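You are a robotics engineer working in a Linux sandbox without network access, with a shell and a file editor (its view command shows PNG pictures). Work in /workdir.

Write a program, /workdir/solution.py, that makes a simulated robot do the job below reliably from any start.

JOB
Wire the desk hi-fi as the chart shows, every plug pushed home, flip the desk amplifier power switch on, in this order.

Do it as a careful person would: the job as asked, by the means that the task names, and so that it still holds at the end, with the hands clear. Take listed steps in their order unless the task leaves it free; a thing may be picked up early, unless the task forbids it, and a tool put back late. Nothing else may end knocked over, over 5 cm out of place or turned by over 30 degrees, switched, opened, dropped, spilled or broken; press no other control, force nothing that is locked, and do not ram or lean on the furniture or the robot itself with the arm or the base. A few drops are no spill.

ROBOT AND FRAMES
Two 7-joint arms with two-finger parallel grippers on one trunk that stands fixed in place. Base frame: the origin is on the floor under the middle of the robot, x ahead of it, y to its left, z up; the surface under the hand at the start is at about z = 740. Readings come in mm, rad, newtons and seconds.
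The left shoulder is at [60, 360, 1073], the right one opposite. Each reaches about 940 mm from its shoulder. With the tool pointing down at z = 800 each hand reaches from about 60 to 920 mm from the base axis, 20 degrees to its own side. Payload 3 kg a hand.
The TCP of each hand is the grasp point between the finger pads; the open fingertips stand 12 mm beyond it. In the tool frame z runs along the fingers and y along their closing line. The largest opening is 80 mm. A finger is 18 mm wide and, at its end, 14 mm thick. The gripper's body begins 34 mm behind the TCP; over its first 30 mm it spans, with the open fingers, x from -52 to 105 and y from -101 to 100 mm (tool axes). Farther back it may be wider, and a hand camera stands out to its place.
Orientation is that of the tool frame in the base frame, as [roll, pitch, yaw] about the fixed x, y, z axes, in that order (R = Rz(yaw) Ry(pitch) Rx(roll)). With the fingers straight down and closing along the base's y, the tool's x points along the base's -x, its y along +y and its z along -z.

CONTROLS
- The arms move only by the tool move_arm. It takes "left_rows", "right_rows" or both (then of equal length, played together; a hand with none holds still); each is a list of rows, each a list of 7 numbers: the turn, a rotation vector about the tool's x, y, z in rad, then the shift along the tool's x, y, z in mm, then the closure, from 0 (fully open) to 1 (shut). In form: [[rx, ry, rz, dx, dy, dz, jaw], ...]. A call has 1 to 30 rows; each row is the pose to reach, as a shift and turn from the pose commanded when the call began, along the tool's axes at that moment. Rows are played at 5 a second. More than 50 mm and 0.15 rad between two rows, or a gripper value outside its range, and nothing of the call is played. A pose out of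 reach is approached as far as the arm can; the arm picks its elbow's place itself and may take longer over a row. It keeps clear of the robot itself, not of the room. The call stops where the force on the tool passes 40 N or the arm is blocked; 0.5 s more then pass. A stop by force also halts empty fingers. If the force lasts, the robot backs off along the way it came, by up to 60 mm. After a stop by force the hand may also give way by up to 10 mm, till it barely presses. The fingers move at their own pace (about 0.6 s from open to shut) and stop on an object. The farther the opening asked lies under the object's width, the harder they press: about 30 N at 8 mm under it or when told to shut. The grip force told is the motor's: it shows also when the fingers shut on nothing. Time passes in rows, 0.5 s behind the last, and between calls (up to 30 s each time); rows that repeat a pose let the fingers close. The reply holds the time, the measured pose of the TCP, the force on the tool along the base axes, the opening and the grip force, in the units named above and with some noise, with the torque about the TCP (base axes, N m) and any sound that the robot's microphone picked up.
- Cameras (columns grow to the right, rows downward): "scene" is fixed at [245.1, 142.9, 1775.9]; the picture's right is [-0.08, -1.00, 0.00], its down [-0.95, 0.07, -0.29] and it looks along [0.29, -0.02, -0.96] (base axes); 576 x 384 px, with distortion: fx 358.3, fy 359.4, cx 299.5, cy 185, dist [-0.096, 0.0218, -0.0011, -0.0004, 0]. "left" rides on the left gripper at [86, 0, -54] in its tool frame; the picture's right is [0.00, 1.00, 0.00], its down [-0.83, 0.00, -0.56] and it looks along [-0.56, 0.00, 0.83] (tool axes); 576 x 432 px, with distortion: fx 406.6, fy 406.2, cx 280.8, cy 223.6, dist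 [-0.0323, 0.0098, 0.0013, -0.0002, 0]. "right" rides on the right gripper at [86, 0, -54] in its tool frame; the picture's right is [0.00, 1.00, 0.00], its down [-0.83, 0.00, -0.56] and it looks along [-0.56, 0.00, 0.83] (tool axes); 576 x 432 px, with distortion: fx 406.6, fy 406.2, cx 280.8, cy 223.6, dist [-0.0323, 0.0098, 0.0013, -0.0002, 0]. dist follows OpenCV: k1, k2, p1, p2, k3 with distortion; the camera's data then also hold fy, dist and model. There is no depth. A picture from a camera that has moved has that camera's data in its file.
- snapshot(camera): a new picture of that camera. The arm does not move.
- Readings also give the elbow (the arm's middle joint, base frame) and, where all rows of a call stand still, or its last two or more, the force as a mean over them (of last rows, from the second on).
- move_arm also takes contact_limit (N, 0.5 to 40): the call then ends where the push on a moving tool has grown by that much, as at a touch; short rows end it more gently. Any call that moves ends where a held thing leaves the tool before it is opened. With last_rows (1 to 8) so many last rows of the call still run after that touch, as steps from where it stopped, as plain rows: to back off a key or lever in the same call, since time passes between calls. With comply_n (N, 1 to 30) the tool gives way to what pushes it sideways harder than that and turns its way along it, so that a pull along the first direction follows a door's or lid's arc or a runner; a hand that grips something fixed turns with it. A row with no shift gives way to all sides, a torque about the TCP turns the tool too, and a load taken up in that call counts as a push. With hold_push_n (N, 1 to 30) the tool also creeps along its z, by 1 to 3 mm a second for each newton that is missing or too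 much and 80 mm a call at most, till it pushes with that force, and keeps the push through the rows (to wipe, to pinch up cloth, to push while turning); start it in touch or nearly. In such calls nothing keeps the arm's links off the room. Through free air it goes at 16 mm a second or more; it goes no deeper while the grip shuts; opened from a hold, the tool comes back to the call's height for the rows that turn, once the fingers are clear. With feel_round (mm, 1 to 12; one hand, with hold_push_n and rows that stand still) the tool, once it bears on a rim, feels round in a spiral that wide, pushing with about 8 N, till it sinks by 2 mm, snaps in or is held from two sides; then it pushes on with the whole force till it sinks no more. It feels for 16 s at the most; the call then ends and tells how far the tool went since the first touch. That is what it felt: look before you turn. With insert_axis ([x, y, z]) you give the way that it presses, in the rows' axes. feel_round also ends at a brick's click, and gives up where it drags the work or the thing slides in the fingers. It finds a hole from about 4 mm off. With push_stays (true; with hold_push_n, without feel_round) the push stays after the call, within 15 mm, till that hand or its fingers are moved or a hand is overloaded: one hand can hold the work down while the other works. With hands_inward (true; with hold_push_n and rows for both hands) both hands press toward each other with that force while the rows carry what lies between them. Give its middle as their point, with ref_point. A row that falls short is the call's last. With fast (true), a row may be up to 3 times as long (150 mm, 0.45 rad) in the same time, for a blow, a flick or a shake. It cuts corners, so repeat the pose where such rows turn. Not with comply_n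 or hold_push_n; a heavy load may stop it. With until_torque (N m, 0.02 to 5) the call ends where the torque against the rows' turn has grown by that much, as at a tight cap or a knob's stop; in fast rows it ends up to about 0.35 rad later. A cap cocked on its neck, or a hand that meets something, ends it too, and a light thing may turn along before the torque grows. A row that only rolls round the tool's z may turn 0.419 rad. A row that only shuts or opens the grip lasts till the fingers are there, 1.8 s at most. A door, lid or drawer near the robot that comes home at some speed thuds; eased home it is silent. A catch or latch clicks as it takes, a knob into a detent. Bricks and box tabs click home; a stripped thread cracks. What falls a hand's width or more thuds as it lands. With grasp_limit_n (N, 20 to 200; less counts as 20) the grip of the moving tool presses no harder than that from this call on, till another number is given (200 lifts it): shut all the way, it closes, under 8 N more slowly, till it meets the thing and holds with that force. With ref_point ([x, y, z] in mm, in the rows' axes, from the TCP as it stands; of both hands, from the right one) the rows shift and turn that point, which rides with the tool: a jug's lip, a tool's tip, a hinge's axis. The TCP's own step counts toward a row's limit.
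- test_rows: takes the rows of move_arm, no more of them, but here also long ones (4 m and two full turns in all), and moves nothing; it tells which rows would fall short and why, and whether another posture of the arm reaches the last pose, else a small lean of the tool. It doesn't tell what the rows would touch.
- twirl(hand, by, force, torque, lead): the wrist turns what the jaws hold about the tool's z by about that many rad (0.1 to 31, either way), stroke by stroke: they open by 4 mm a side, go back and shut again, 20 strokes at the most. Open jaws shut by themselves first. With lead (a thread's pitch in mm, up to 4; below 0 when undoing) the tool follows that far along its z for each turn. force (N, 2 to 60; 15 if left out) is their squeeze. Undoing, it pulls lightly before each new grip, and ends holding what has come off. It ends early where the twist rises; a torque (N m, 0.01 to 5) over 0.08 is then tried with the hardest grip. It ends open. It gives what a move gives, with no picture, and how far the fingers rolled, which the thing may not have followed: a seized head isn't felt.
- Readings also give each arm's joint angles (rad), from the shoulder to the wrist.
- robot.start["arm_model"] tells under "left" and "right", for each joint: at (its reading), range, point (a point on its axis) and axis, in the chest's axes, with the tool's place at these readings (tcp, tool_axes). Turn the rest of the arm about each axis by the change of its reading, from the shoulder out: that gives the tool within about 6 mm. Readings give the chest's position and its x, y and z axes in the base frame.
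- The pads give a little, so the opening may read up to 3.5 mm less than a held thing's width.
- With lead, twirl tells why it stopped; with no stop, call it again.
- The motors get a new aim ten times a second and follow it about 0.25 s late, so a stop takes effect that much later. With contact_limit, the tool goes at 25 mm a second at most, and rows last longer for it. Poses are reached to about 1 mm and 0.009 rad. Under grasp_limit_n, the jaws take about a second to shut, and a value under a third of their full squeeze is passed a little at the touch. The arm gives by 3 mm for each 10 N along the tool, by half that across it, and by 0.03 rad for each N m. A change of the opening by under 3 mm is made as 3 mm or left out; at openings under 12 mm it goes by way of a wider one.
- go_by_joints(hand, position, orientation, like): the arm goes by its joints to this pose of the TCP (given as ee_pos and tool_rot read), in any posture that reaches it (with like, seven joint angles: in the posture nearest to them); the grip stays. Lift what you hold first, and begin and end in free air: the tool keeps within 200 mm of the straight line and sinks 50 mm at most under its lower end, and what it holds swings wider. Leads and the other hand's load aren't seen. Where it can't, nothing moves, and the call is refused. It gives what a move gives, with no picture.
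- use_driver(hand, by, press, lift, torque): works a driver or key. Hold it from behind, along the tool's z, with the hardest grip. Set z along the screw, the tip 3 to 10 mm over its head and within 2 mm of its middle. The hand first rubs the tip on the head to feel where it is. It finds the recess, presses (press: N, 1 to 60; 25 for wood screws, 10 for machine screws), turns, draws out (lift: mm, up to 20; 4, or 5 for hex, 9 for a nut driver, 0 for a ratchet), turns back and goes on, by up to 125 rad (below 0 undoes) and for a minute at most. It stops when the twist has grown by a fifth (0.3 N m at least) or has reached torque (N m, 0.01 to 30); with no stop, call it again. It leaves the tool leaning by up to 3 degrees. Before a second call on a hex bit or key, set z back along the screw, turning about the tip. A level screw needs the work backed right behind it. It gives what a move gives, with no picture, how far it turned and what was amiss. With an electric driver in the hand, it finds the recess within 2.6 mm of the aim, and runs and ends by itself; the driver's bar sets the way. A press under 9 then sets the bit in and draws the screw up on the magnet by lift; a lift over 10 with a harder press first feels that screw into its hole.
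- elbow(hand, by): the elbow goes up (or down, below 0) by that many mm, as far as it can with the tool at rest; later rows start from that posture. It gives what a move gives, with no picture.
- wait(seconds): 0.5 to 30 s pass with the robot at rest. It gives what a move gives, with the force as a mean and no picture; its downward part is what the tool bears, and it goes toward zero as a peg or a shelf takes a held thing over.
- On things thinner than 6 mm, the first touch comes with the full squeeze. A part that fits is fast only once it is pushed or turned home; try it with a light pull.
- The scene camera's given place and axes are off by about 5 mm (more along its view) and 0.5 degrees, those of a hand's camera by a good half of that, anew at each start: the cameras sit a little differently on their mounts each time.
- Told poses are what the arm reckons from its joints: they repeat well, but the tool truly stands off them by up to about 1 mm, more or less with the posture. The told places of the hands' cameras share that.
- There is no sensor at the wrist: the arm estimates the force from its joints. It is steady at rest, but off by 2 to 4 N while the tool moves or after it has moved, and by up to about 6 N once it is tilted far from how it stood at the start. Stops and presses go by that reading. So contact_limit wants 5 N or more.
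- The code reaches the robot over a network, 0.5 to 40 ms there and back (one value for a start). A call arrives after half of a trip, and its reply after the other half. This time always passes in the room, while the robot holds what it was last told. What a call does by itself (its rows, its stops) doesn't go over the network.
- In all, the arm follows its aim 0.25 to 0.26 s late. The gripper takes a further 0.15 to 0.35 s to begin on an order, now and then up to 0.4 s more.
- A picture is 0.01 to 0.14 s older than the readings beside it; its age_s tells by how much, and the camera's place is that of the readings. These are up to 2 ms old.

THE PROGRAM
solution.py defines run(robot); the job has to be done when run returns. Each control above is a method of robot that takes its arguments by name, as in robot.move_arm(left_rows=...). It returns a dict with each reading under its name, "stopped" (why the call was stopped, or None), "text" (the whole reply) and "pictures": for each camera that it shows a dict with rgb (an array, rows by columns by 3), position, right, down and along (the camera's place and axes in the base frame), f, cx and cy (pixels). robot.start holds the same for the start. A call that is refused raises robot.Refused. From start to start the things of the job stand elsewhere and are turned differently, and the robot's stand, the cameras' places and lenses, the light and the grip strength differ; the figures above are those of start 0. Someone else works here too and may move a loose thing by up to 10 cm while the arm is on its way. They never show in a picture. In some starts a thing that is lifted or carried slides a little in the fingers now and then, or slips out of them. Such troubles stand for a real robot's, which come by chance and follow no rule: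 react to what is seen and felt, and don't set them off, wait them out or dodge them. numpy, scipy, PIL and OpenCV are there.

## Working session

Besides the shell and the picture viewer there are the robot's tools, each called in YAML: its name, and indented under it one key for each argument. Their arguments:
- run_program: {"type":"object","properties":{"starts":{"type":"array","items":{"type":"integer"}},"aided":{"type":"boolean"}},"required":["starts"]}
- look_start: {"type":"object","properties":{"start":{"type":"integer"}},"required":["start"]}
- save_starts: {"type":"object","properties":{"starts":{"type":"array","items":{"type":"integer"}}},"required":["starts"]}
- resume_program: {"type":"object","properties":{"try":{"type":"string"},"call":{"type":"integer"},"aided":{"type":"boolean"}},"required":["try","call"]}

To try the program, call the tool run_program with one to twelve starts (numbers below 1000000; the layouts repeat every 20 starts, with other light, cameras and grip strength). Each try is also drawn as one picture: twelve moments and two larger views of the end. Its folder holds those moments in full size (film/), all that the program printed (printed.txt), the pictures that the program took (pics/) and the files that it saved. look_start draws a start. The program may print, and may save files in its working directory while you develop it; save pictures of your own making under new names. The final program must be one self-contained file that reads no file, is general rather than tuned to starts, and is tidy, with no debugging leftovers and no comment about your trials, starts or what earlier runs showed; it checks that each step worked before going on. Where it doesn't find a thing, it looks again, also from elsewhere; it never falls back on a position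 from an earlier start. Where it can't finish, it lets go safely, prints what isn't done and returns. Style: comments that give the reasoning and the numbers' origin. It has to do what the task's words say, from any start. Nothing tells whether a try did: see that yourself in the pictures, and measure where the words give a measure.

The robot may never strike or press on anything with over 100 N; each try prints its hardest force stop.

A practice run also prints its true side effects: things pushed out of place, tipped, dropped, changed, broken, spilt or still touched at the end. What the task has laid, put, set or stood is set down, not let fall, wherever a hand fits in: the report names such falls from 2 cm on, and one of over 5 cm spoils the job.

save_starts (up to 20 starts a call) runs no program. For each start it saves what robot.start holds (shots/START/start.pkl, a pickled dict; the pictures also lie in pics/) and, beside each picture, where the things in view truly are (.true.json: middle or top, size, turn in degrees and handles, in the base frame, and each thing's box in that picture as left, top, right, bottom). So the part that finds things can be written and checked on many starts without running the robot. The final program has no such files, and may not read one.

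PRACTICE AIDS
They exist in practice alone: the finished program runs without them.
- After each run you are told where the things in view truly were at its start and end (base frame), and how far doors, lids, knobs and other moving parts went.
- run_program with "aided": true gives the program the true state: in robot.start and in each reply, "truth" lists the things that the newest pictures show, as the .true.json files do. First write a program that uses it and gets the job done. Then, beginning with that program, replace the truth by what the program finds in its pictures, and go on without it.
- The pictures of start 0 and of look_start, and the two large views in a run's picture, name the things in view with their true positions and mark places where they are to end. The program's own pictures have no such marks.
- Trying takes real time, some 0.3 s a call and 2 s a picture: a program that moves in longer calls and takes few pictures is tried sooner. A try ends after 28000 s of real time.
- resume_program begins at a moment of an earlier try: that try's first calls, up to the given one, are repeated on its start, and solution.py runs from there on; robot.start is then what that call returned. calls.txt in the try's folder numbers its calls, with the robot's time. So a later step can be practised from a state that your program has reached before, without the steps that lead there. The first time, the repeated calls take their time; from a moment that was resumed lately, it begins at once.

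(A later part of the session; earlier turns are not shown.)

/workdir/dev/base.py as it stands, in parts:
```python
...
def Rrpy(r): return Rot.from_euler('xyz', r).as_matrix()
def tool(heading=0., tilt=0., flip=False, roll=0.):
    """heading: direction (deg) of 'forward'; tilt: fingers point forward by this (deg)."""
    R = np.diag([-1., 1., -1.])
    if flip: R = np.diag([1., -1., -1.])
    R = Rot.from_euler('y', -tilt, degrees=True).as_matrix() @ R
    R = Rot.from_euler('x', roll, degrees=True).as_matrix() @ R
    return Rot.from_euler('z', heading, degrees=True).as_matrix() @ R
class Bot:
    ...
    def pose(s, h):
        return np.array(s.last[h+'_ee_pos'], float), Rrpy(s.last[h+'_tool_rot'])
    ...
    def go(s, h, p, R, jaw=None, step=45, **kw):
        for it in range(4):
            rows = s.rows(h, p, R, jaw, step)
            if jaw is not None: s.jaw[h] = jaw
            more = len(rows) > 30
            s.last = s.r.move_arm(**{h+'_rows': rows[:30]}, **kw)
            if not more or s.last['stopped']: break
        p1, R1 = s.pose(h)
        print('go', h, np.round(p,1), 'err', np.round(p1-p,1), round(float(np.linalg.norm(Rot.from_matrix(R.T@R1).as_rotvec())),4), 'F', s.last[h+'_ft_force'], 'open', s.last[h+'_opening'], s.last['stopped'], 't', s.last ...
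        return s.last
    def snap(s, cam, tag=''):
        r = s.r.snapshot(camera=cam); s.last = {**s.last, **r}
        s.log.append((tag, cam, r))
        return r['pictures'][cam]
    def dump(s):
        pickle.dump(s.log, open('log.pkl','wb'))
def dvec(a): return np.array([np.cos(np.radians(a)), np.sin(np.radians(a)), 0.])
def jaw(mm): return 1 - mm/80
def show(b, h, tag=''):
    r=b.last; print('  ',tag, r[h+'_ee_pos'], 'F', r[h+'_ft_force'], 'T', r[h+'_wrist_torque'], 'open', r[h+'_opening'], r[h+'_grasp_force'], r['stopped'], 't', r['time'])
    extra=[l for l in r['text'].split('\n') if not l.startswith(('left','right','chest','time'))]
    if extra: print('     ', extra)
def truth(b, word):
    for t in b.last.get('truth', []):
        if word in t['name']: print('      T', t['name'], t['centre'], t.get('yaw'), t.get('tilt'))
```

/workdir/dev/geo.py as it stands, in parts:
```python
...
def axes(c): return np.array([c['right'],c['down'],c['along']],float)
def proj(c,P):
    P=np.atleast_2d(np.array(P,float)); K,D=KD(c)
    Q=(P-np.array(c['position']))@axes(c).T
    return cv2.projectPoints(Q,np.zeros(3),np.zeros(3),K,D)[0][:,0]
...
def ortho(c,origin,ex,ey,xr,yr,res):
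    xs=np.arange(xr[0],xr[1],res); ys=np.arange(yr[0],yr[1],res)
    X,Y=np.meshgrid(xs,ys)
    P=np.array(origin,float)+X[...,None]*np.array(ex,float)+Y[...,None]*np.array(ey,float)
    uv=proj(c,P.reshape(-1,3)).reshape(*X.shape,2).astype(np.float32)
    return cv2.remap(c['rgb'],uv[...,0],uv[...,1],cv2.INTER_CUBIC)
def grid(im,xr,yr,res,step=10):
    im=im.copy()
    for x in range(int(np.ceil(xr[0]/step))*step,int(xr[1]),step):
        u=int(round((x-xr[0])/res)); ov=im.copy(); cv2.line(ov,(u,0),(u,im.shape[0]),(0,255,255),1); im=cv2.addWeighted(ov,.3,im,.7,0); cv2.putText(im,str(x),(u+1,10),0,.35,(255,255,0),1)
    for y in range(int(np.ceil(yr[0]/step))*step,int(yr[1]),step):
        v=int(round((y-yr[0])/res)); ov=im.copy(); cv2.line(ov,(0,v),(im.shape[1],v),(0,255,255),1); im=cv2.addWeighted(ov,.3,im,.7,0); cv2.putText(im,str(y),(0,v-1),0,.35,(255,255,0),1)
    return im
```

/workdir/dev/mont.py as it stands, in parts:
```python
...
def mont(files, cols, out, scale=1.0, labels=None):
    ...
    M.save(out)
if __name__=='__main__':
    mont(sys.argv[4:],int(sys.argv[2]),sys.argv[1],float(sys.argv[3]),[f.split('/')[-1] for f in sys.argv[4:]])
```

View /workdir/view/a.png

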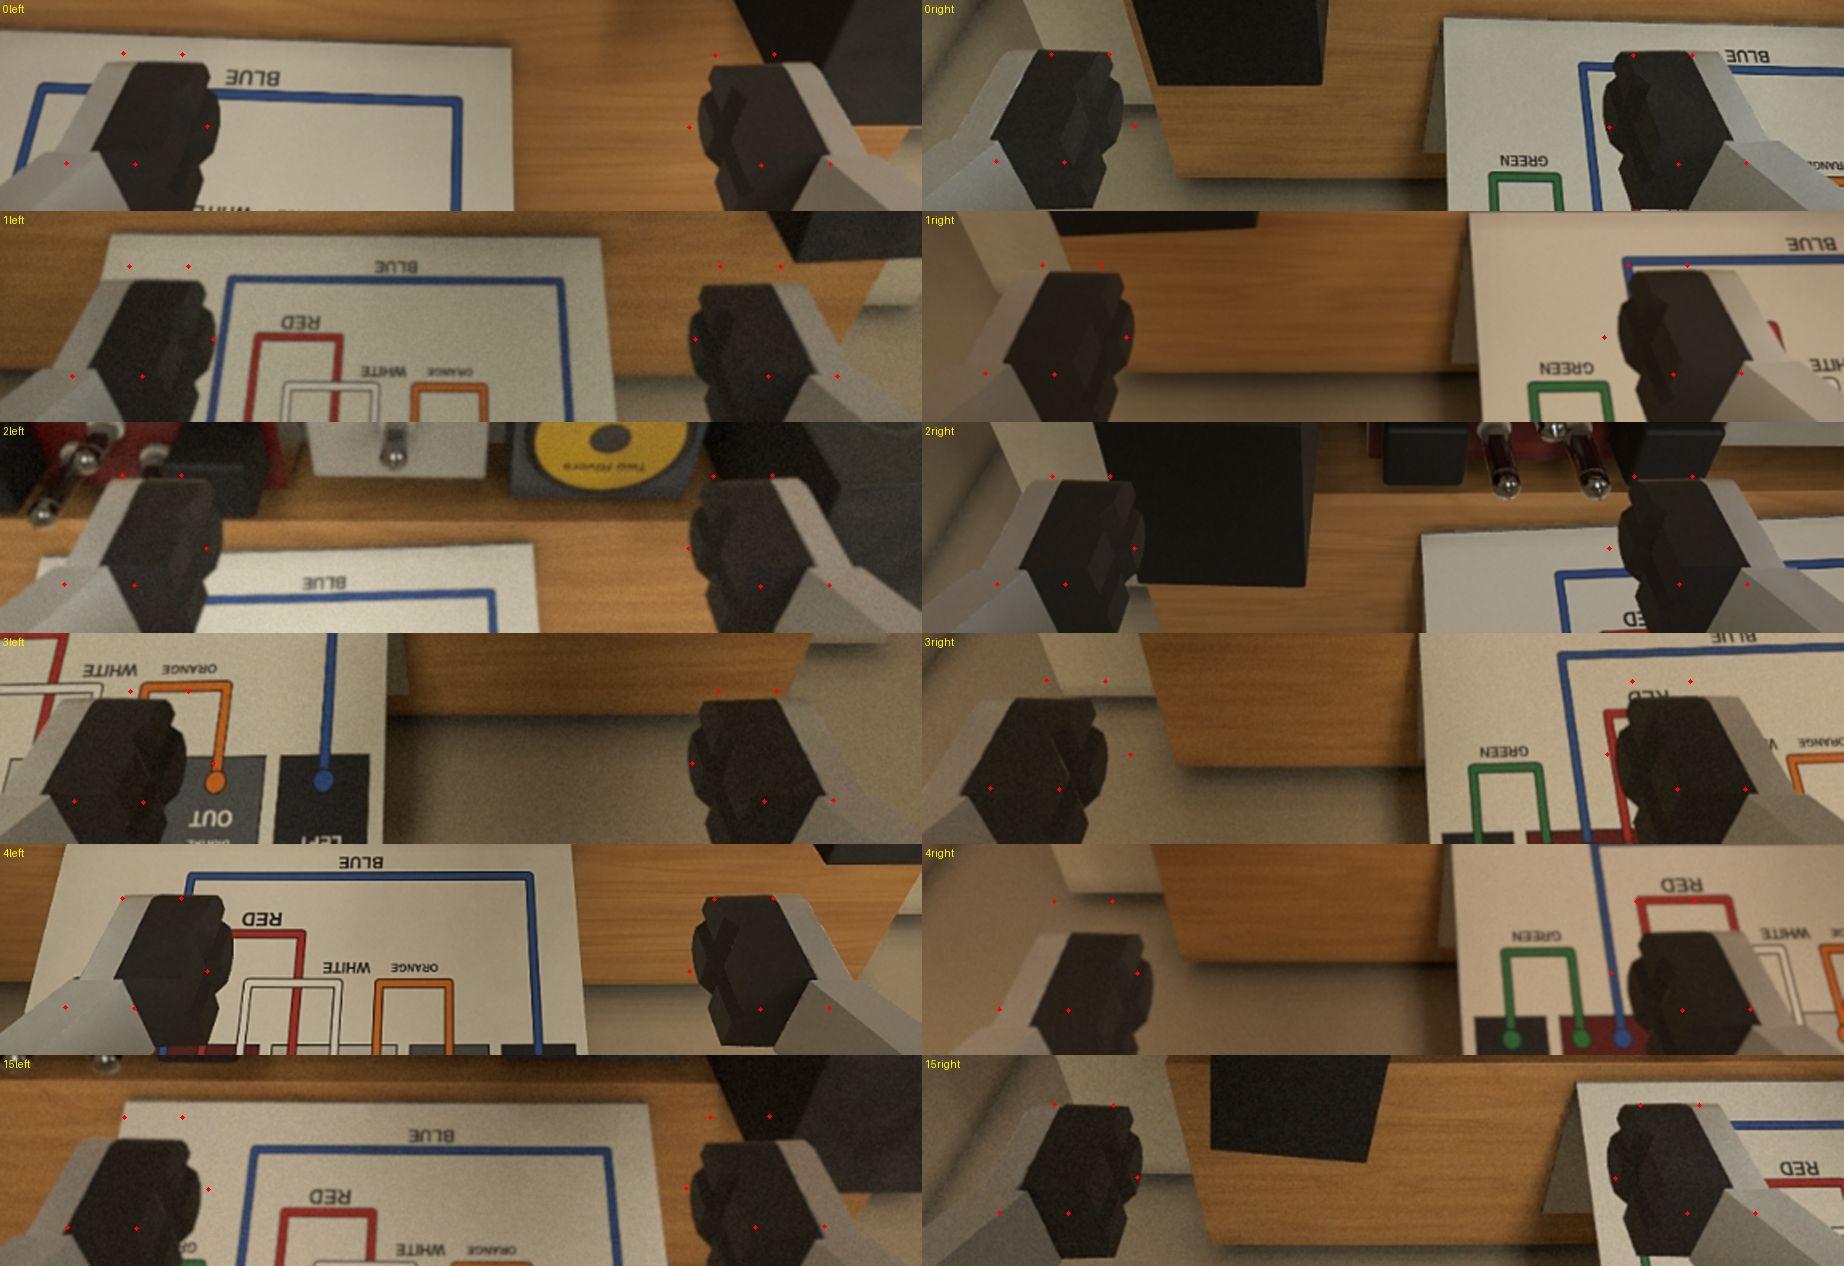

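```bash
cd /workdir; python3 - <<'E'
s=open('dev/base.py').read()
s=s.replace("s.log.append((tag, cam, r))","s.log.append((tag, cam, dict(s.last)))")
s=s.replace("""        print('go', h,""","""        if getattr(s,'quiet',False) and np.linalg.norm(p1-p)<3 and not s.last['stopped']: return s.last
        print('go', h,""")
open('dev/base.py','w').write(s)
E
cat dev/base.py > solution.py; cat >> solution.py <<'E'
def run(robot):
    b = Bot(robot); b.quiet=True
    sw=[t for t in robot.start['truth'] if 'switch' in t['name']][0]['pivot']
    fx=sw[0]-27; ay=sw[1]+85
    b.go('left', [450,480,1100], tool())
    for h,ys in (('right',[ay-230,ay-40,ay+80]),('left',[ay+220,ay+385,ay+535])):
        b.go(h,[fx-100,ys[1],1050],tool(0,-25)); b.snap(h,'survey')
        b.go(h,[fx-120,ys[1],900],tool(0,-25)); b.snap(h,'o80')
        for w in (50,20):
            b.go(h,[fx-120,ys[1],900],tool(0,-25),jaw(w)); b.last=robot.wait(seconds=0.5); b.snap(h,f'o{w}')
        b.go(h,[fx-120,ys[1],900],tool(0,0),0.)
        for y in ys:
            b.go(h,[fx-85,y,870],tool(0,15)); b.snap(h,'face')
            b.go(h,[fx-60,y,815],tool(0,24)); b.snap(h,'near')
        y=ys[1]
        b.go(h,[fx-90,y-30,850],tool(25,20)); b.snap(h,'side')
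        b.go(h,[fx-90,y+30,850],tool(-25,20)); b.snap(h,'side')
        b.go(h,[450,-400 if h=='right' else 480,1050],tool())
    b.dump()
E
```

```text
(no output)
```

run_program:
  starts: [0,15,13]
  aided: true

```text
start 0: the program ran to its end; ended at 49 s after 57 calls; force stops 0; side effects: none; picture: runs/005_start0/film.png
truly, at the start (base frame, mm): orange digital lead middle [509.0, 333.0, 743.0]; orange phono plug middle [568.0, 409.0, 747.0], turned -69.0 degrees; orange phono plug middle [603.0, 315.0, 747.0], turned -69.0 degrees; white signal lead middle [495.0, 145.0, 743.0]; white phono plug middle [535.0, 230.0, 747.0], turned -53.0 degrees; white phono plug middle [589.0, 158.0, 747.0], turned -53.0 degrees; red signal lead middle [493.0, -67.0, 743.0]; red phono plug middle [536.0, 17.0, 747.0], turned -55.0 degrees; red phono plug middle [587.0, -57.0, 747.0], turned -55.0 degrees; blue speaker lead middle [328.0, 194.0, 684.0]; blue banana plug middle [436.0, -99.0, 747.0], turned -98.0 degrees; green speaker lead middle [435.0, -172.0, 743.0]; green banana plug middle [544.0, -120.0, 747.0], turned -100.0 degrees; green banana plug middle [523.0, -239.0, 747.0], turned -100.0 degrees; desk amplifier power switch middle [673.0, -125.0, 820.0], turned to -0.0 degrees (shut 0.0, open 36.0); desk converter middle [724.0, 180.0, 799.0], turned -90.0 degrees
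truly, at the end (base frame, mm): orange digital lead middle [509.0, 333.0, 743.0]; orange phono plug middle [568.0, 409.0, 747.0], turned -69.0 degrees; orange phono plug middle [603.0, 315.0, 747.0], turned -69.0 degrees; white signal lead middle [495.0, 145.0, 743.0]; white phono plug middle [535.0, 230.0, 747.0], turned -53.0 degrees; white phono plug middle [589.0, 158.0, 747.0], turned -53.0 degrees; red signal lead middle [493.0, -67.0, 743.0]; red phono plug middle [536.0, 17.0, 747.0], turned -55.0 degrees; red phono plug middle [587.0, -57.0, 747.0], turned -55.0 degrees; blue speaker lead middle [328.0, 194.0, 684.0]; blue banana plug middle [436.0, -99.0, 747.0], turned -98.0 degrees; green speaker lead middle [435.0, -172.0, 743.0]; green banana plug middle [544.0, -120.0, 747.0], turned -100.0 degrees; green banana plug middle [523.0, -239.0, 747.0], turned -100.0 degrees; desk amplifier power switch middle [673.0, -125.0, 820.0], turned to -0.0 degrees (shut 0.0, open 36.0); left desk speaker middle [724.0, 495.0, 835.0], turned -90.0 degrees
truly, parts that move: desk amplifier power switch turns from 0 (shut) to 36 (open) degrees: -0 at the start, -0 to -0 on the way, -0 at the end

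start 15: the program ran to its end; ended at 47 s after 57 calls; force stops 0; side effects: none; picture: runs/005_start15/film.png
truly, at the start (base frame, mm): orange digital lead middle [390.0, 198.0, 743.0]; orange phono plug middle [485.0, 200.0, 747.0], turned -58.0 degrees; white signal lead middle [478.0, 99.0, 743.0]; white phono plug middle [566.0, 131.0, 747.0], turned -98.0 degrees; white phono plug middle [553.0, 42.0, 747.0], turned -98.0 degrees; red signal lead middle [485.0, -32.0, 743.0]; red phono plug middle [575.0, -3.0, 747.0], turned -101.0 degrees; red phono plug middle [557.0, -92.0, 747.0], turned -101.0 degrees; blue speaker lead middle [336.0, 164.0, 687.0]; blue banana plug middle [483.0, 435.0, 747.0], turned -87.0 degrees; blue banana plug middle [446.0, -128.0, 747.0], turned -100.0 degrees; green speaker lead middle [459.0, -284.0, 743.0]; green banana plug middle [522.0, -188.0, 747.0], turned -65.0 degrees; green banana plug middle [574.0, -296.0, 747.0], turned -65.0 degrees; desk amplifier power switch middle [652.0, -128.0, 820.0], turned to -0.0 degrees (shut 0.0, open 36.0); right desk speaker middle [716.0, -254.0, 835.0], turned -98.0 degrees
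truly, at the end (base frame, mm): orange digital lead middle [390.0, 198.0, 743.0]; orange phono plug middle [431.0, 284.0, 747.0], turned -58.0 degrees; orange phono plug middle [485.0, 200.0, 747.0], turned -58.0 degrees; white signal lead middle [478.0, 99.0, 743.0]; white phono plug middle [566.0, 131.0, 747.0], turned -98.0 degrees; white phono plug middle [553.0, 42.0, 747.0], turned -98.0 degrees; red signal lead middle [485.0, -32.0, 743.0]; red phono plug middle [575.0, -3.0, 747.0], turned -101.0 degrees; red phono plug middle [557.0, -92.0, 747.0], turned -101.0 degrees; blue speaker lead middle [336.0, 164.0, 687.0]; blue banana plug middle [446.0, -128.0, 747.0], turned -100.0 degrees; green speaker lead middle [459.0, -284.0, 743.0]; green banana plug middle [522.0, -188.0, 747.0], turned -65.0 degrees; green banana plug middle [574.0, -296.0, 747.0], turned -65.0 degrees; desk amplifier power switch middle [652.0, -128.0, 820.0], turned to -0.0 degrees (shut 0.0, open 36.0); left desk speaker middle [724.0, 495.0, 835.0], turned -90.0 degrees
truly, parts that move: desk amplifier power switch turns from 0 (shut) to 36 (open) degrees: -0 at the start, -0 to -0 on the way, -0 at the end

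start 13: the program ran to its end; ended at 52 s after 57 calls; force stops 0; side effects: none; picture: runs/005_start13/film.png
truly, at the start (base frame, mm): orange digital lead middle [562.0, 190.0, 743.0]; orange phono plug middle [635.0, 252.0, 747.0], turned -81.0 degrees; orange phono plug middle [650.0, 153.0, 747.0], turned -81.0 degrees; white signal lead middle [655.0, 56.0, 743.0]; white phono plug middle [744.0, 86.0, 747.0], turned -100.0 degrees; white phono plug middle [729.0, -3.0, 747.0], turned -99.0 degrees; red signal lead middle [599.0, -13.0, 745.0]; red phono plug middle [682.0, 32.0, 747.0], turned -90.0 degrees; red phono plug middle [681.0, -58.0, 747.0], turned -91.0 degrees; blue speaker lead middle [527.0, 101.0, 736.0]; blue banana plug middle [623.0, 404.0, 747.0], turned -80.0 degrees; blue banana plug middle [720.0, -153.0, 747.0], turned -80.0 degrees; green speaker lead middle [631.0, -261.0, 743.0]; green banana plug middle [738.0, -218.0, 747.0], turned -99.0 degrees; green banana plug middle [718.0, -337.0, 747.0], turned -99.0 degrees; desk amplifier power switch middle [823.0, -183.0, 820.0], turned to -0.0 degrees (shut 0.0, open 36.0)
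truly, at the end (base frame, mm): orange digital lead middle [562.0, 190.0, 743.0]; orange phono plug middle [635.0, 252.0, 747.0], turned -81.0 degrees; orange phono plug middle [650.0, 153.0, 747.0], turned -81.0 degrees; white signal lead middle [655.0, 56.0, 743.0]; white phono plug middle [744.0, 86.0, 747.0], turned -100.0 degrees; white phono plug middle [729.0, -3.0, 747.0], turned -99.0 degrees; red signal lead middle [599.0, -13.0, 745.0]; red phono plug middle [682.0, 32.0, 747.0], turned -90.0 degrees; red phono plug middle [681.0, -58.0, 747.0], turned -91.0 degrees; blue speaker lead middle [527.0, 101.0, 736.0]; blue banana plug middle [623.0, 404.0, 747.0], turned -80.0 degrees; blue banana plug middle [720.0, -153.0, 747.0], turned -80.0 degrees; green speaker lead middle [631.0, -261.0, 743.0]; green banana plug middle [738.0, -218.0, 747.0], turned -99.0 degrees; green banana plug middle [718.0, -337.0, 747.0], turned -99.0 degrees
truly, parts that move: desk amplifier power switch turns from 0 (shut) to 36 (open) degrees: -0 at the start, -0 to -0 on the way, -0 at the end
go right [ 450 -400 1050] err [ 0.9 -3.2 -1.4] 0.0145 F [3.1, 1.6, 0.1] open 80.0 None t 27.1 [] q [0.335, -0.494, -0.429, 2.587, -0.222, 1.016, 0.059]
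```

```bash
cd /workdir; cat runs/005_start15/printed.txt runs/005_start0/printed.txt | cut -c1-200; python3 - <<'E'
import sys; sys.path.insert(0,'dev')
from geo import *; from base import *; from mont import mont
ims=[];lab=[]
for s in (15,13):
    L=pickle.load(open(f'runs/005_start{s}/log.pkl','rb'))
    for k in (0,1,4,5,6,12,16,20):
        t,h,r=L[k]; ims.append(r['pictures'][h]['rgb']); lab.append(f'{s} {k} {t} {h}')
mont(ims,4,'view/a.png',.8,lab)
for s in (0,15,13):
    L=pickle.load(open(f'runs/005_start{s}/log.pkl','rb'))
    T={}
    for t,h,r in L:
        for x in r['truth']:
            if 'desk' in x['name']: T[x['name']]=(x['centre'],x.get('yaw'),x.get('size'))
    print(s,T)
L=pickle.load(open(f'runs/005_start0/log.pkl','rb'))
for t,h,r in L[:12]:
    c=r['pictures'][h]; p=np.array(r[h+'_ee_pos']); R=Rrpy(r[h+'_tool_rot'])
    print(t,np.round(R.T@(c['position']-p),2),np.round(R.T@c['along'],4),r[h+'_opening'],c['age_s'])
E
```

```text
0 {'desk amplifier power switch': ([673.0, -125.0, 820.0], None, None), 'desk amplifier': ([724.0, -40.0, 810.0], -90.0, [260.0, 150.0, 140.0]), 'right desk speaker': ([719.0, -266.0, 835.0], -89.0, [110.0, 150.0, 190.0]), 'desk converter': ([724.0, 180.0, 799.0], -90.0, [140.0, 150.0, 118.0]), 'desk disc player': ([724.0, 345.0, 774.0], -90.0, [150.0, 150.0, 69.0]), 'left desk speaker': ([724.0, 495.0, 835.0], -90.0, [110.0, 150.0, 190.0])}
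15 {'desk amplifier power switch': ([652.0, -128.0, 820.0], None, None), 'desk amplifier': ([704.0, -43.0, 810.0], -90.0, [260.0, 150.0, 140.0]), 'right desk speaker': ([716.0, -254.0, 835.0], -98.0, [110.0, 150.0, 190.0]), 'desk converter': ([696.0, 175.0, 799.0], -90.0, [140.0, 150.0, 118.0]), 'desk disc player': ([724.0, 345.0, 774.0], -90.0, [150.0, 150.0, 69.0]), 'left desk speaker': ([724.0, 495.0, 835.0], -90.0, [110.0, 150.0, 190.0])}
13 {'desk amplifier power switch': ([823.0, -183.0, 820.0], None, None), 'desk amplifier': ([873.0, -97.0, 810.0], -89.0, [260.0, 150.0, 140.0]), 'right desk speaker': ([873.0, -313.0, 835.0], -92.0, [110.0, 150.0, 190.0])}
survey [ 87.01   0.16 -53.99] [-0.562  -0.0019  0.8271] 80.0 0.035
o80 [ 86.83  -0.13 -53.76] [-0.563  -0.0024  0.8265] 80.0 0.023
o50 [ 8.70e+01  7.00e-02 -5.39e+01] [-0.5634 -0.0025  0.8262] 50.0 0.028
o20 [ 8.723e+01  7.000e-02 -5.391e+01] [-0.5633 -0.0025  0.8263] 20.0 0.033
face [ 8.704e+01  1.000e-02 -5.462e+01] [-0.563  -0.0018  0.8265] 80.0 0.035
near [ 86.91   0.11 -54.48] [-5.643e-01 -7.000e-04  8.257e-01] 80.0 0.048
face [ 8.715e+01 -6.000e-02 -5.443e+01] [-5.634e-01 -3.000e-04  8.263e-01] 80.0 0.049
near [ 86.99   0.21 -54.4 ] [-0.5634 -0.0013  0.8262] 80.0 0.028
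face [ 86.67  -0.11 -54.41] [-0.5622 -0.0012  0.8271] 80.0 0.05
near [ 8.686e+01 -6.000e-02 -5.488e+01] [-5.629e-01 -1.000e-04  8.265e-01] 80.0 0.054
side [ 87.1    0.51 -54.47] [-0.5627 -0.0016  0.8266] 80.0 0.048
side [ 86.84  -0.58 -54.58] [-5.642e-01 -1.000e-04  8.256e-01] 80.0 0.049
```

View /workdir/view/a.png

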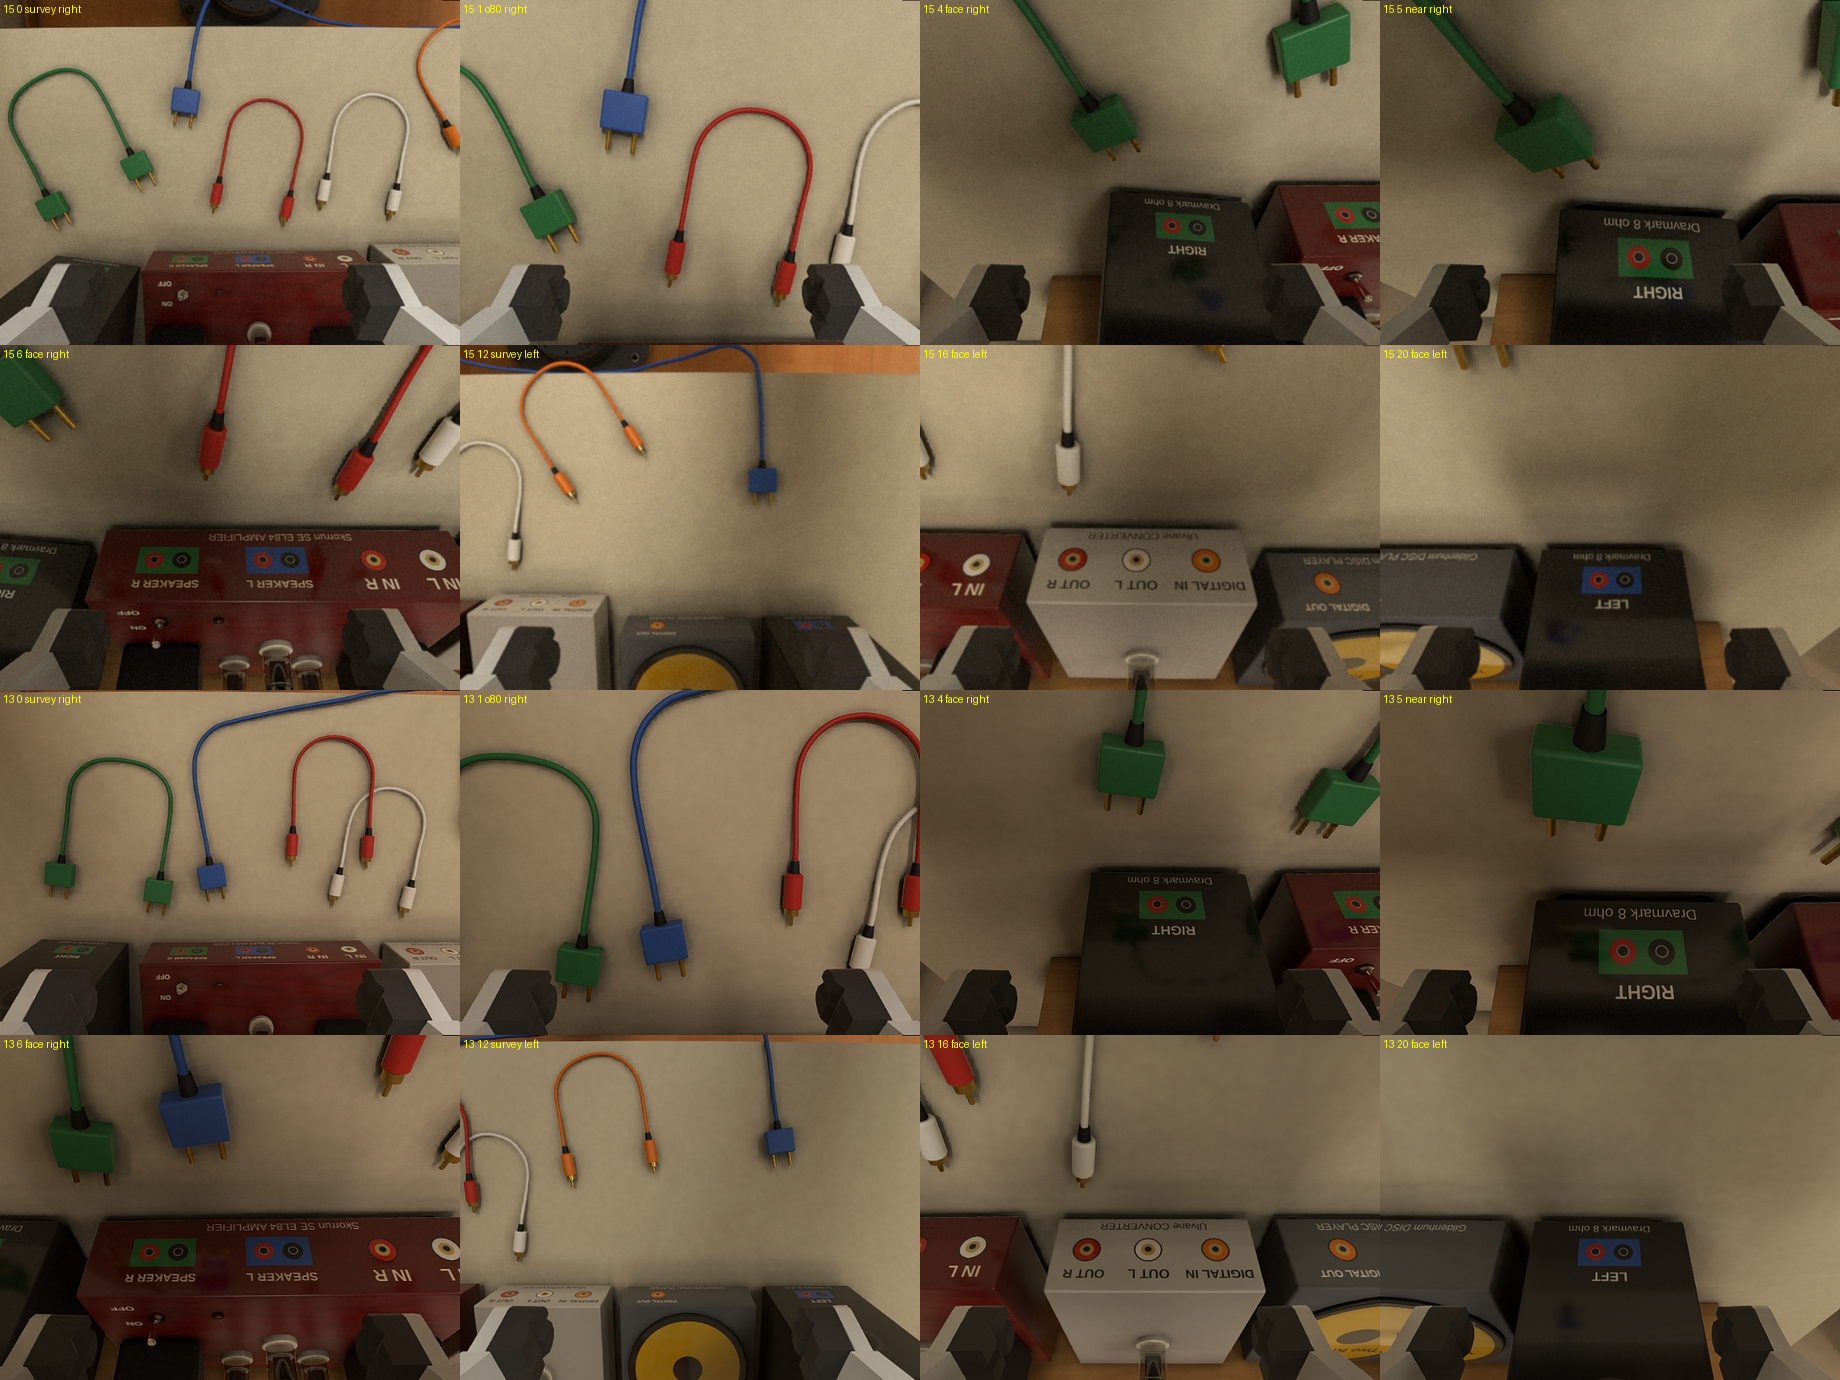

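```bash
cd /workdir; python3 - <<'E'
import sys; sys.path.insert(0,'dev')
from geo import *; from base import *; from mont import mont
ims=[]
L=pickle.load(open(f'runs/005_start15/log.pkl','rb'))
for k,x0 in ((1,0),(3,130)):
    t,h,r=L[k]; im=r['pictures'][h]['rgb'][312:432,x0:x0+160].astype(float); im=np.clip((im/255)**0.7*255*1.2,0,255).astype(np.uint8)
    im=cv2.resize(im,None,fx=5,fy=5,interpolation=cv2.INTER_CUBIC)
    ims.append(grid(im,(x0-.5,x0+160),(311.5,432),.2,20))
mont(ims,2,'view/a.png')
E
```

```text
(no output)
```

View /workdir/view/a.png

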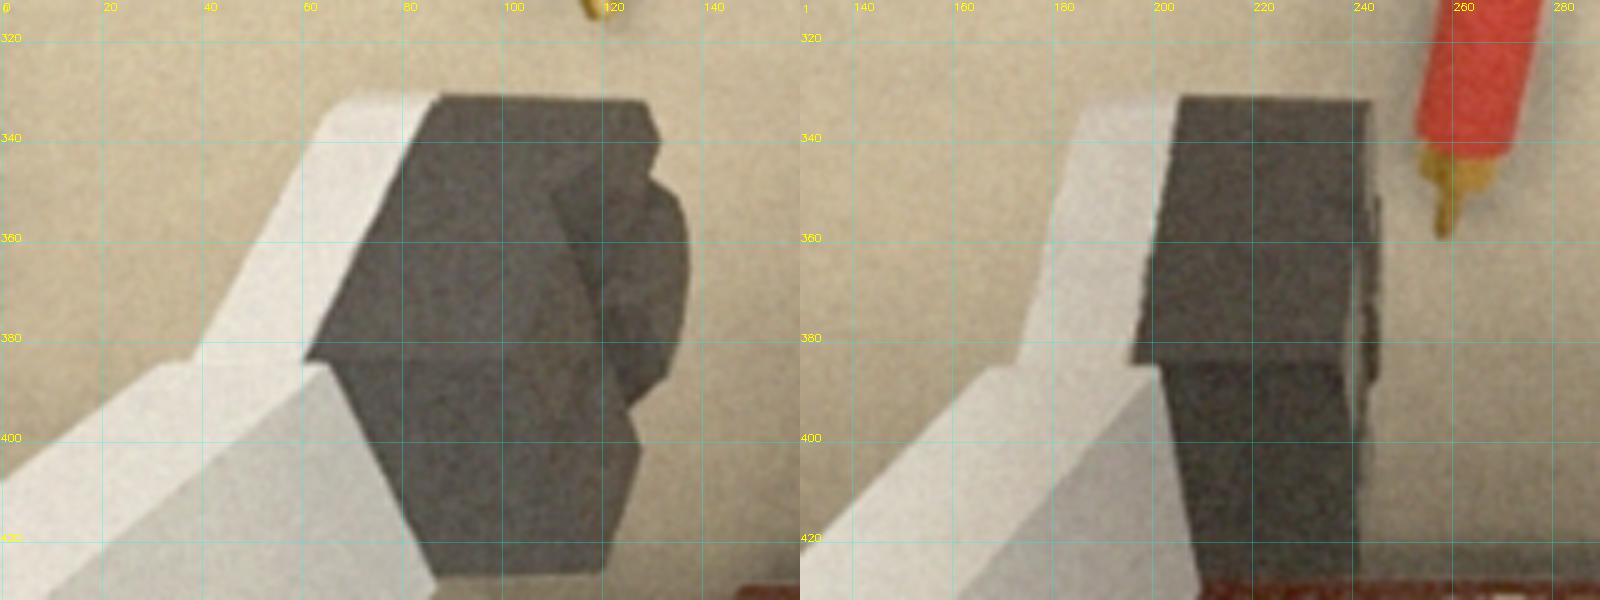

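```bash
cd /workdir; cat > dev/cal.py <<'E'
import sys; sys.path.insert(0,'/workdir/dev')
from geo import *; from base import *
from scipy.optimize import least_squares
from scipy.ndimage import map_coordinates
A=np.arcsin(.5627)
CAM_P=np.array([86.,0,-54]); CAM_R=np.array([[0,1,0],[-np.cos(A),0,-np.sin(A)],[-np.sin(A),0,np.cos(A)]])
def pj(c,Q):
    x,y=Q[...,0]/Q[...,2],Q[...,1]/Q[...,2]; k1,k2,p1,p2,k3=c['dist']; r2=x*x+y*y; g=1+r2*(k1+r2*(k2+r2*k3))
    return np.stack([c['f']*(x*g+2*p1*x*y+p2*(r2+2*x*x))+c['cx'], c['fy']*(y*g+p1*(r2+2*y*y)+2*p2*x*y)+c['cy']],-1)
def mount(v): return CAM_P+v[:3], CAM_R@Rot.from_rotvec(v[3:]).as_matrix().T
def pt(c,v,P):
    p,R=mount(v); return pj(c,(P-p)@R.T)
G0=np.array([8.2,10.5, 9.5,9.5, 8.7,8.7, 12.2,-8.75, 0.0])
def model(w,g):
    segs=[((g[0],1.5,g[1]),(g[0],8,g[1])),((8.75,g[2],8.5),(8.75,g[3],-4.5)),((7,g[4],-5.7),(-6,g[5],-5.7)),((-8.75,7,-5.7),(-8.75,1.5,-5.7)),
          ((g[7],g[8],-4.5),(g[7],g[8],0.)),((g[7],g[8],5.5),(g[7],g[8],9)),((-5.5,g[8],g[6]),(-3,g[8],g[6]))]
    P=[];T=[];C=[];I=[]
    for sg in(-1,1):
        for i,(a,b) in enumerate(segs):
            a=np.array(a,float);b=np.array(b,float)
            for t in np.linspace(0,1,8 if i<4 else 3):
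                P.append(((a+(b-a)*t)+[0,w/2,0])*[1,sg,1]);T.append((b-a)*[1,sg,1]/np.linalg.norm(b-a));C.append([0,sg*(w/2+4),3]);I.append(i)
    return np.array(P),np.array(T),np.array(C),np.array(I)
def normals(c,v,P,T,C):
    u=pt(c,v,P); t=pt(c,v,P+T*.1)-u; n=np.c_[t[:,1],-t[:,0]]; n/=np.linalg.norm(n,axis=1)[:,None]
    n*=np.sign(((u-pt(c,v,C))*n).sum(1))[:,None]
    return u,n
def samp(g,uv): return map_coordinates(g,[uv[...,1],uv[...,0]],order=1,cval=np.nan)
def edges(g,u,n,k):
    s=np.arange(-k,k+.01,.1)
    q=u[:,None]+s[None,:,None]*n[:,None]
    d=samp(g,q+n[:,None]*1.)-samp(g,q-n[:,None]*1.); d=np.nan_to_num(d,nan=-1)
    j=d.argmax(1); m=d.max(1); w=np.clip(d-.6*m[:,None],0,None)*(np.abs(s[None]-s[j][:,None])<2.5)
    off=(w*s).sum(1)/(w.sum(1)+1e-9)
    return u+off[:,None]*n,(m>6)&(j>0)&(j<len(s)-1)&(u[:,1]<427)
def gray(c): return cv2.GaussianBlur(c['rgb'].astype(np.float32).mean(2),(0,0),.8)
def coarse(c,w,g):
    P,T,C,I=model(w,g); im=np.log(gray(c)+10); _,n=normals(c,np.zeros(6),P,T,C)
    r=np.arange(-10,10.1,.5); D=np.stack(np.meshgrid(np.arange(-12,12.1,1.),r,r),-1).reshape(-1,3)
    D=D[:,:1]*CAM_R[2]+D[:,1:2]*CAM_R[0]+D[:,2:]*CAM_R[1]
    u=pj(c,(P[None]-CAM_P-D[:,None])@CAM_R.T)
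    sc=np.nan_to_num(np.clip(samp(im,u+2*n)-samp(im,u-2*n),-.5,.5)).mean(1)
    return np.r_[D[sc.argmax()],0,0,0],sc.max()
SIG=np.array([3,3,3,.005,.005,.005])
if __name__=='__main__':
    cams={}
    for s in (0,15,13):
        L=pickle.load(open(f'runs/005_start{s}/log.pkl','rb'))
        for t,h,r in L:
            if t[0]=='o': cams.setdefault((s,h),[]).append((r['pictures'][h],r[h+'_opening']))
    keys=list(cams); V=np.array([coarse(*cams[k][0],G0)[0] for k in keys]); g=G0.copy()
    for it,kk in enumerate((5,3,2,2)):
        obs=[]
        for i,k in enumerate(keys):
            for c,w in cams[k]:
                P,T,C,I=model(w,g); u,n=normals(c,V[i],P,T,C); e,ok=edges(gray(c),u,n,kk)
                if w<60: ok&=I<4
                obs.append((i,c,w,e,n,ok,I))
        def res(x,parts=False):
            g=x[:9];V=x[9:].reshape(-1,6)
            o=[(((pt(c,V[i],model(w,g)[0])-e)*n).sum(1))[ok]/.3 for i,c,w,e,n,ok,I in obs]
            if parts: return o
            return np.concatenate(o+[(V/SIG).ravel(),(g-G0)/1.5])
        r=least_squares(res,np.r_[g,V.ravel()],loss='soft_l1',x_scale=np.r_[np.ones(9),np.tile(SIG,len(V))],max_nfev=12); g=r.x[:9];V=r.x[9:].reshape(-1,6)
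    print('g',g.round(2))
    for k,v in zip(keys,V): print(k,v[:3].round(2),np.degrees(v[3:]).round(2))
    o=res(r.x,True); I=np.concatenate([x[6][x[5]] for x in obs]); W=np.concatenate([np.full(x[5].sum(),round(x[2])) for x in obs]); o=np.concatenate(o)*.3
    for i in range(7): print(i,[(w,round(float(np.median(o[(I==i)&(W==w)])),2),round(float(np.std(o[(I==i)&(W==w)])),2)) for w in (80,50,20) if ((I==i)&(W==w)).any()])
    pickle.dump((g,dict(zip(keys,V))),open('dev/cal.pkl','wb'))
E
time python3 dev/cal.py
```

```text
g [ 6.3  11.71  9.38  9.43  8.03  8.08 12.56 -9.32  0.26]
(0, 'right') [-0.01  1.27 -1.51] [-0.05 -0.66 -0.07]
(0, 'left') [ 1.12 -0.93 -1.85] [0.38 0.11 0.04]
(15, 'right') [ 2.35 -1.   -4.44] [-0.25 -0.41 -0.07]
(15, 'left') [2.12 1.17 1.92] [ 0.35 -0.01 -0.04]
(13, 'right') [-3.47 -0.95  5.86] [-0.23 -0.28 -0.  ]
(13, 'left') [ 1.33  3.26 -1.51] [-0.19 -0.12 -0.24]
0 [(80, -0.0, 0.3), (50, -0.03, 0.32), (20, -0.05, 0.35)]
1 [(80, 0.05, 0.15), (50, -0.01, 0.19), (20, -0.04, 0.16)]
2 [(80, -0.06, 0.18), (50, 0.01, 0.15), (20, 0.08, 0.13)]
3 [(80, 1.31, 0.08)]
4 [(80, -0.21, 0.17)]
5 [(80, 0.15, 0.5)]
6 [(80, -0.0, 0.2)]
real	0m19.049s
user	0m21.115s
sys	0m0.484s
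```

```bash
cd /workdir; cat > dev/ba.py <<'E'
import sys; sys.path.insert(0,'/workdir/dev')
from cal import *
g,V=pickle.load(open('dev/cal.pkl','rb'))
def fixed(c,h,st,v):
    c0=st['pictures'][h]; p0=np.array(st[h+'_ee_pos']); R0=Rrpy(st[h+'_tool_rot'])
    Mp=R0.T@(c0['position']-p0); MR=axes(c0)@R0
    R=axes(c).T@MR; p=c['position']-R@Mp
    mp,mR=mount(v); ax=mR@R.T
    return {**c,'position':p+R@mp,'right':ax[0],'down':ax[1],'along':ax[2]}
SOCK={'desk amplifier':[(105,'p'),(63,'p'),(-5,'b'),(-80,'b')],'desk converter':[(45,'p'),(0,'p'),(-42,'p')],'desk disc player':[(-30,'p')],'left desk speaker':[(0,'b')],'right desk speaker':[(0,'b')]}
def centre(c,P,e,kind):
    res=.2; im=ortho(c,P,e,[0,0,1],(-32,32),(-22,22),res).astype(np.float32); im=cv2.GaussianBlur(im,(0,0),2)
    gx=cv2.Sobel(im,cv2.CV_32F,1,0); gy=cv2.Sobel(im,cv2.CV_32F,0,1)
    a=np.linspace(0,2*np.pi,48,endpoint=False); cs=[(0,2.25),(0,5),(0,8.5)] if kind=='p' else [(-9.5,6.5),(9.5,6.5)]
    def sc(d):
        t=0
        for o,r in cs:
            u=(32+d[0]+o+r*np.cos(a))/res; v=(22+d[1]+r*np.sin(a))/res
            q=np.stack([map_coordinates(gx[...,k],[v,u],order=1)*np.cos(a)+map_coordinates(gy[...,k],[v,u],order=1)*np.sin(a) for k in range(3)],1)
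            t+=np.linalg.norm(q.mean(0))
        return t
    best=max(((x,y) for x in np.arange(-6,6.1,1) for y in np.arange(-5,5.1,1)),key=sc)
    from scipy.optimize import minimize
    d=minimize(lambda d:-sc(d),best,method='Nelder-Mead',options=dict(xatol=.01,fatol=1,initial_simplex=np.array(best)+[[0,0],[.4,0],[0,.4]])).x
    return P+d[0]*e+[0,0,d[1]]
if __name__=='__main__':
  out=[]
  for s in (0,15,13):
    L=pickle.load(open(f'runs/005_start{s}/log.pkl','rb')); st=pickle.load(open(f'shots/{s}/start.pkl','rb'))
    T={x['name']:x for t,h,r in L for x in r['truth']}
    for t,h,r in L:
        if t not in('face','near','side'): continue
        c=fixed(r['pictures'][h],h,st,V[s,h]); line=[]
        for n,ss in SOCK.items():
            if n not in T: continue
            f=dvec(T[n]['yaw']+90); e=dvec(T[n]['yaw']+180); O=np.array(T[n]['centre'])-75*f; O[2]=777
            for o,k in ss:
                P=O+o*e; u=proj(c,P)[0]
                if not(60<u[0]<516 and 30<u[1]<310) or (P-c['position'])@c['along']<50: continue
                Q=centre(c,P,e,k); line.append(f"{n[-9:]}{o}: {(Q-O)@e:.1f} {Q[2]:.1f}"); out.append((s,h,t,n,o,proj(c,Q)[0],r['pictures'][h],P))
        print(s,h,t,' | '.join(line))
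  for o in out: o[6].pop('rgb',None)
  pickle.dump(out,open('dev/obs.pkl','wb'))
E
python3 dev/ba.py
```

```text
0 right face k speaker0: -0.1 776.3
0 right near k speaker0: 0.8 776.6
0 right face amplifier63: 63.0 776.5 | amplifier-5: -5.1 776.4 | amplifier-80: -80.0 776.2
0 right near 
0 right face amplifier105: 104.7 776.3 | amplifier63: 62.8 776.1 | amplifier-5: -5.1 776.0 | converter-42: -46.5 776.4
0 right near 
0 right side amplifier-5: -4.5 776.3 | amplifier-80: -79.5 776.0
0 right side amplifier63: 62.6 776.4 | amplifier-5: -5.5 776.6 | amplifier-80: -80.6 776.6
0 left face amplifier105: 105.1 775.8 | converter45: 42.5 775.8 | converter0: -3.6 775.8 | converter-42: -45.8 775.7
0 left near 
0 left face converter45: 42.6 775.4 | sc player-30: -34.3 775.5
0 left near 
0 left face k speaker0: 0.9 775.6
0 left near 
0 left side sc player-30: -35.0 775.2
0 left side sc player-30: -34.8 775.4
15 right face k speaker0: -0.7 777.1
15 right near 
15 right face amplifier63: 62.3 776.7 | amplifier-5: -5.7 776.6 | amplifier-80: -80.5 776.4
15 right near 
15 right face amplifier105: 104.5 776.8 | amplifier63: 62.6 776.6 | amplifier-5: -5.2 776.4 | converter-42: -46.4 777.2
15 right near 
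15 right side amplifier-5: -5.0 776.1 | amplifier-80: -80.1 775.8
15 right side amplifier-5: -5.9 776.5 | amplifier-80: -80.7 776.6
15 left face amplifier105: 105.2 777.0 | converter45: 42.4 776.7 | converter0: -3.5 776.9 | converter-42: -45.4 777.0
15 left near 
15 left face sc player-30: -34.7 776.8
15 left near 
15 left face k speaker0: 0.2 776.9
15 left near 
15 left side sc player-30: -35.0 776.9
15 left side 
13 right face k speaker0: -0.7 776.8
13 right near 
13 right face amplifier63: 60.0 777.3 | amplifier-5: -7.5 777.1 | amplifier-80: -81.9 776.8
13 right near 
13 right face amplifier105: 105.4 777.1 | amplifier63: 63.5 776.8 | amplifier-5: -4.4 776.6
13 right near 
13 right side amplifier-5: -8.7 776.8 | amplifier-80: -82.9 776.3
13 right side amplifier-5: -6.2 775.2
13 left face amplifier105: 105.5 776.2
13 left near 
13 left face 
13 left near 
13 left face 
13 left near 
13 left side 
13 left side 
```

```bash
cd /workdir; cat dev/base.py > solution.py; cat >> solution.py <<'E'
def run(robot):
    b = Bot(robot); h='right'; th=22; b.quiet=True
    b.go('left', [520, 400, 1000], tool())
    c = np.array([587,-57,747.]); hd=35
    g = c + dvec(hd)*(-1.5-4); g[2]=755.5
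    b.go(h, g+[0,0,80], tool(hd,th), jaw(30))
    b.go(h, g+[0,0,5], tool(hd,th))
    b.last=robot.wait(seconds=.5); show(b,h)
    b.go(h, g+[0,0,-6], tool(hd,th), step=1, contact_limit=6); show(b,h,'touch')
    b.last=robot.wait(seconds=.5); show(b,h)
    p,R=b.pose(h); g[2]=p[2]+.7
    b.go(h, g, tool(hd,th)); show(b,h)
    b.go(h, g, tool(hd,th), 1.0); show(b,h)
    dz=b.pose(h)[0][2]-747
    b.go(h, g+[-10,0,35], tool(hd,th), step=10); show(b,h)
    s=np.array([649,23,776.])
    t = s+[-30-6,0,dz]; R=tool(0,th); ax=R.T@[1,0,0]
    b.go(h,t+[-10,0,0],R,step=20)
    def fine(p):
        b.go(h,p,R,step=5); b.go(h,p,R); b.last=robot.wait(seconds=.5)
    for off in ([0,0,0],[0,1,0],[0,2,0],[0,0,-1.5],[0,0,1.5]):
        print('OFF',off); fine(t+off); show(b,h,'pre'); b.snap(h); truth(b,'red ph')
        for k in range(14):
            b.last=robot.move_arm(right_rows=[[0,0,0,*(ax*(5 if k==0 else 1.5)),1]]*3); r=b.last
            print('     ',r[h+'_ee_pos'],r[h+'_ft_force'],[l for l in r['text'].split('\n') if not l.startswith(('left','right','chest','time'))])
            if r['right_ft_force'][0]<(-26 if r[h+'_ee_pos'][0]>622 else -10): break
        b.snap(h); truth(b,'red ph')
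        if r[h+'_ee_pos'][0]>622:
            for k in range(10):
                b.last=robot.move_arm(right_rows=[[0,0,0,*(ax*-2.5),1]]*3); r=b.last
                print('     out',r[h+'_ee_pos'],r[h+'_ft_force'],r['stopped'])
                if r[h+'_ee_pos'][0]<618: break
    for off in ([0,2.5,0],[0,-2,-2.5]):
        print('FEEL',off); fine(t+off+[3,0,0]); show(b,h,'pre')
        b.last=robot.move_arm(right_rows=[[0,0,0,0,0,0,1]]*10,hold_push_n=24,feel_round=4,insert_axis=list(ax)); show(b,h,'feel')
        b.snap(h); truth(b,'red ph')
        if off[1]>0:
            for k in range(10):
                b.last=robot.move_arm(right_rows=[[0,0,0,*(ax*-4),1]]*3); r=b.last
                if r[h+'_ee_pos'][0]<618: break
    b.last=robot.move_arm(right_rows=[[0,0,0,0,0,0,jaw(26)]]*3); b.jaw[h]=jaw(26); show(b,h)
    p,R=b.pose(h)
    b.go(h,p+[-20,0,50],R,step=10); b.snap(h); truth(b,'red')
    b.go(h,[600,60,950],tool(0,-25),0.); b.snap(h)
    b.dump()
E
```

```text
(no output)
```

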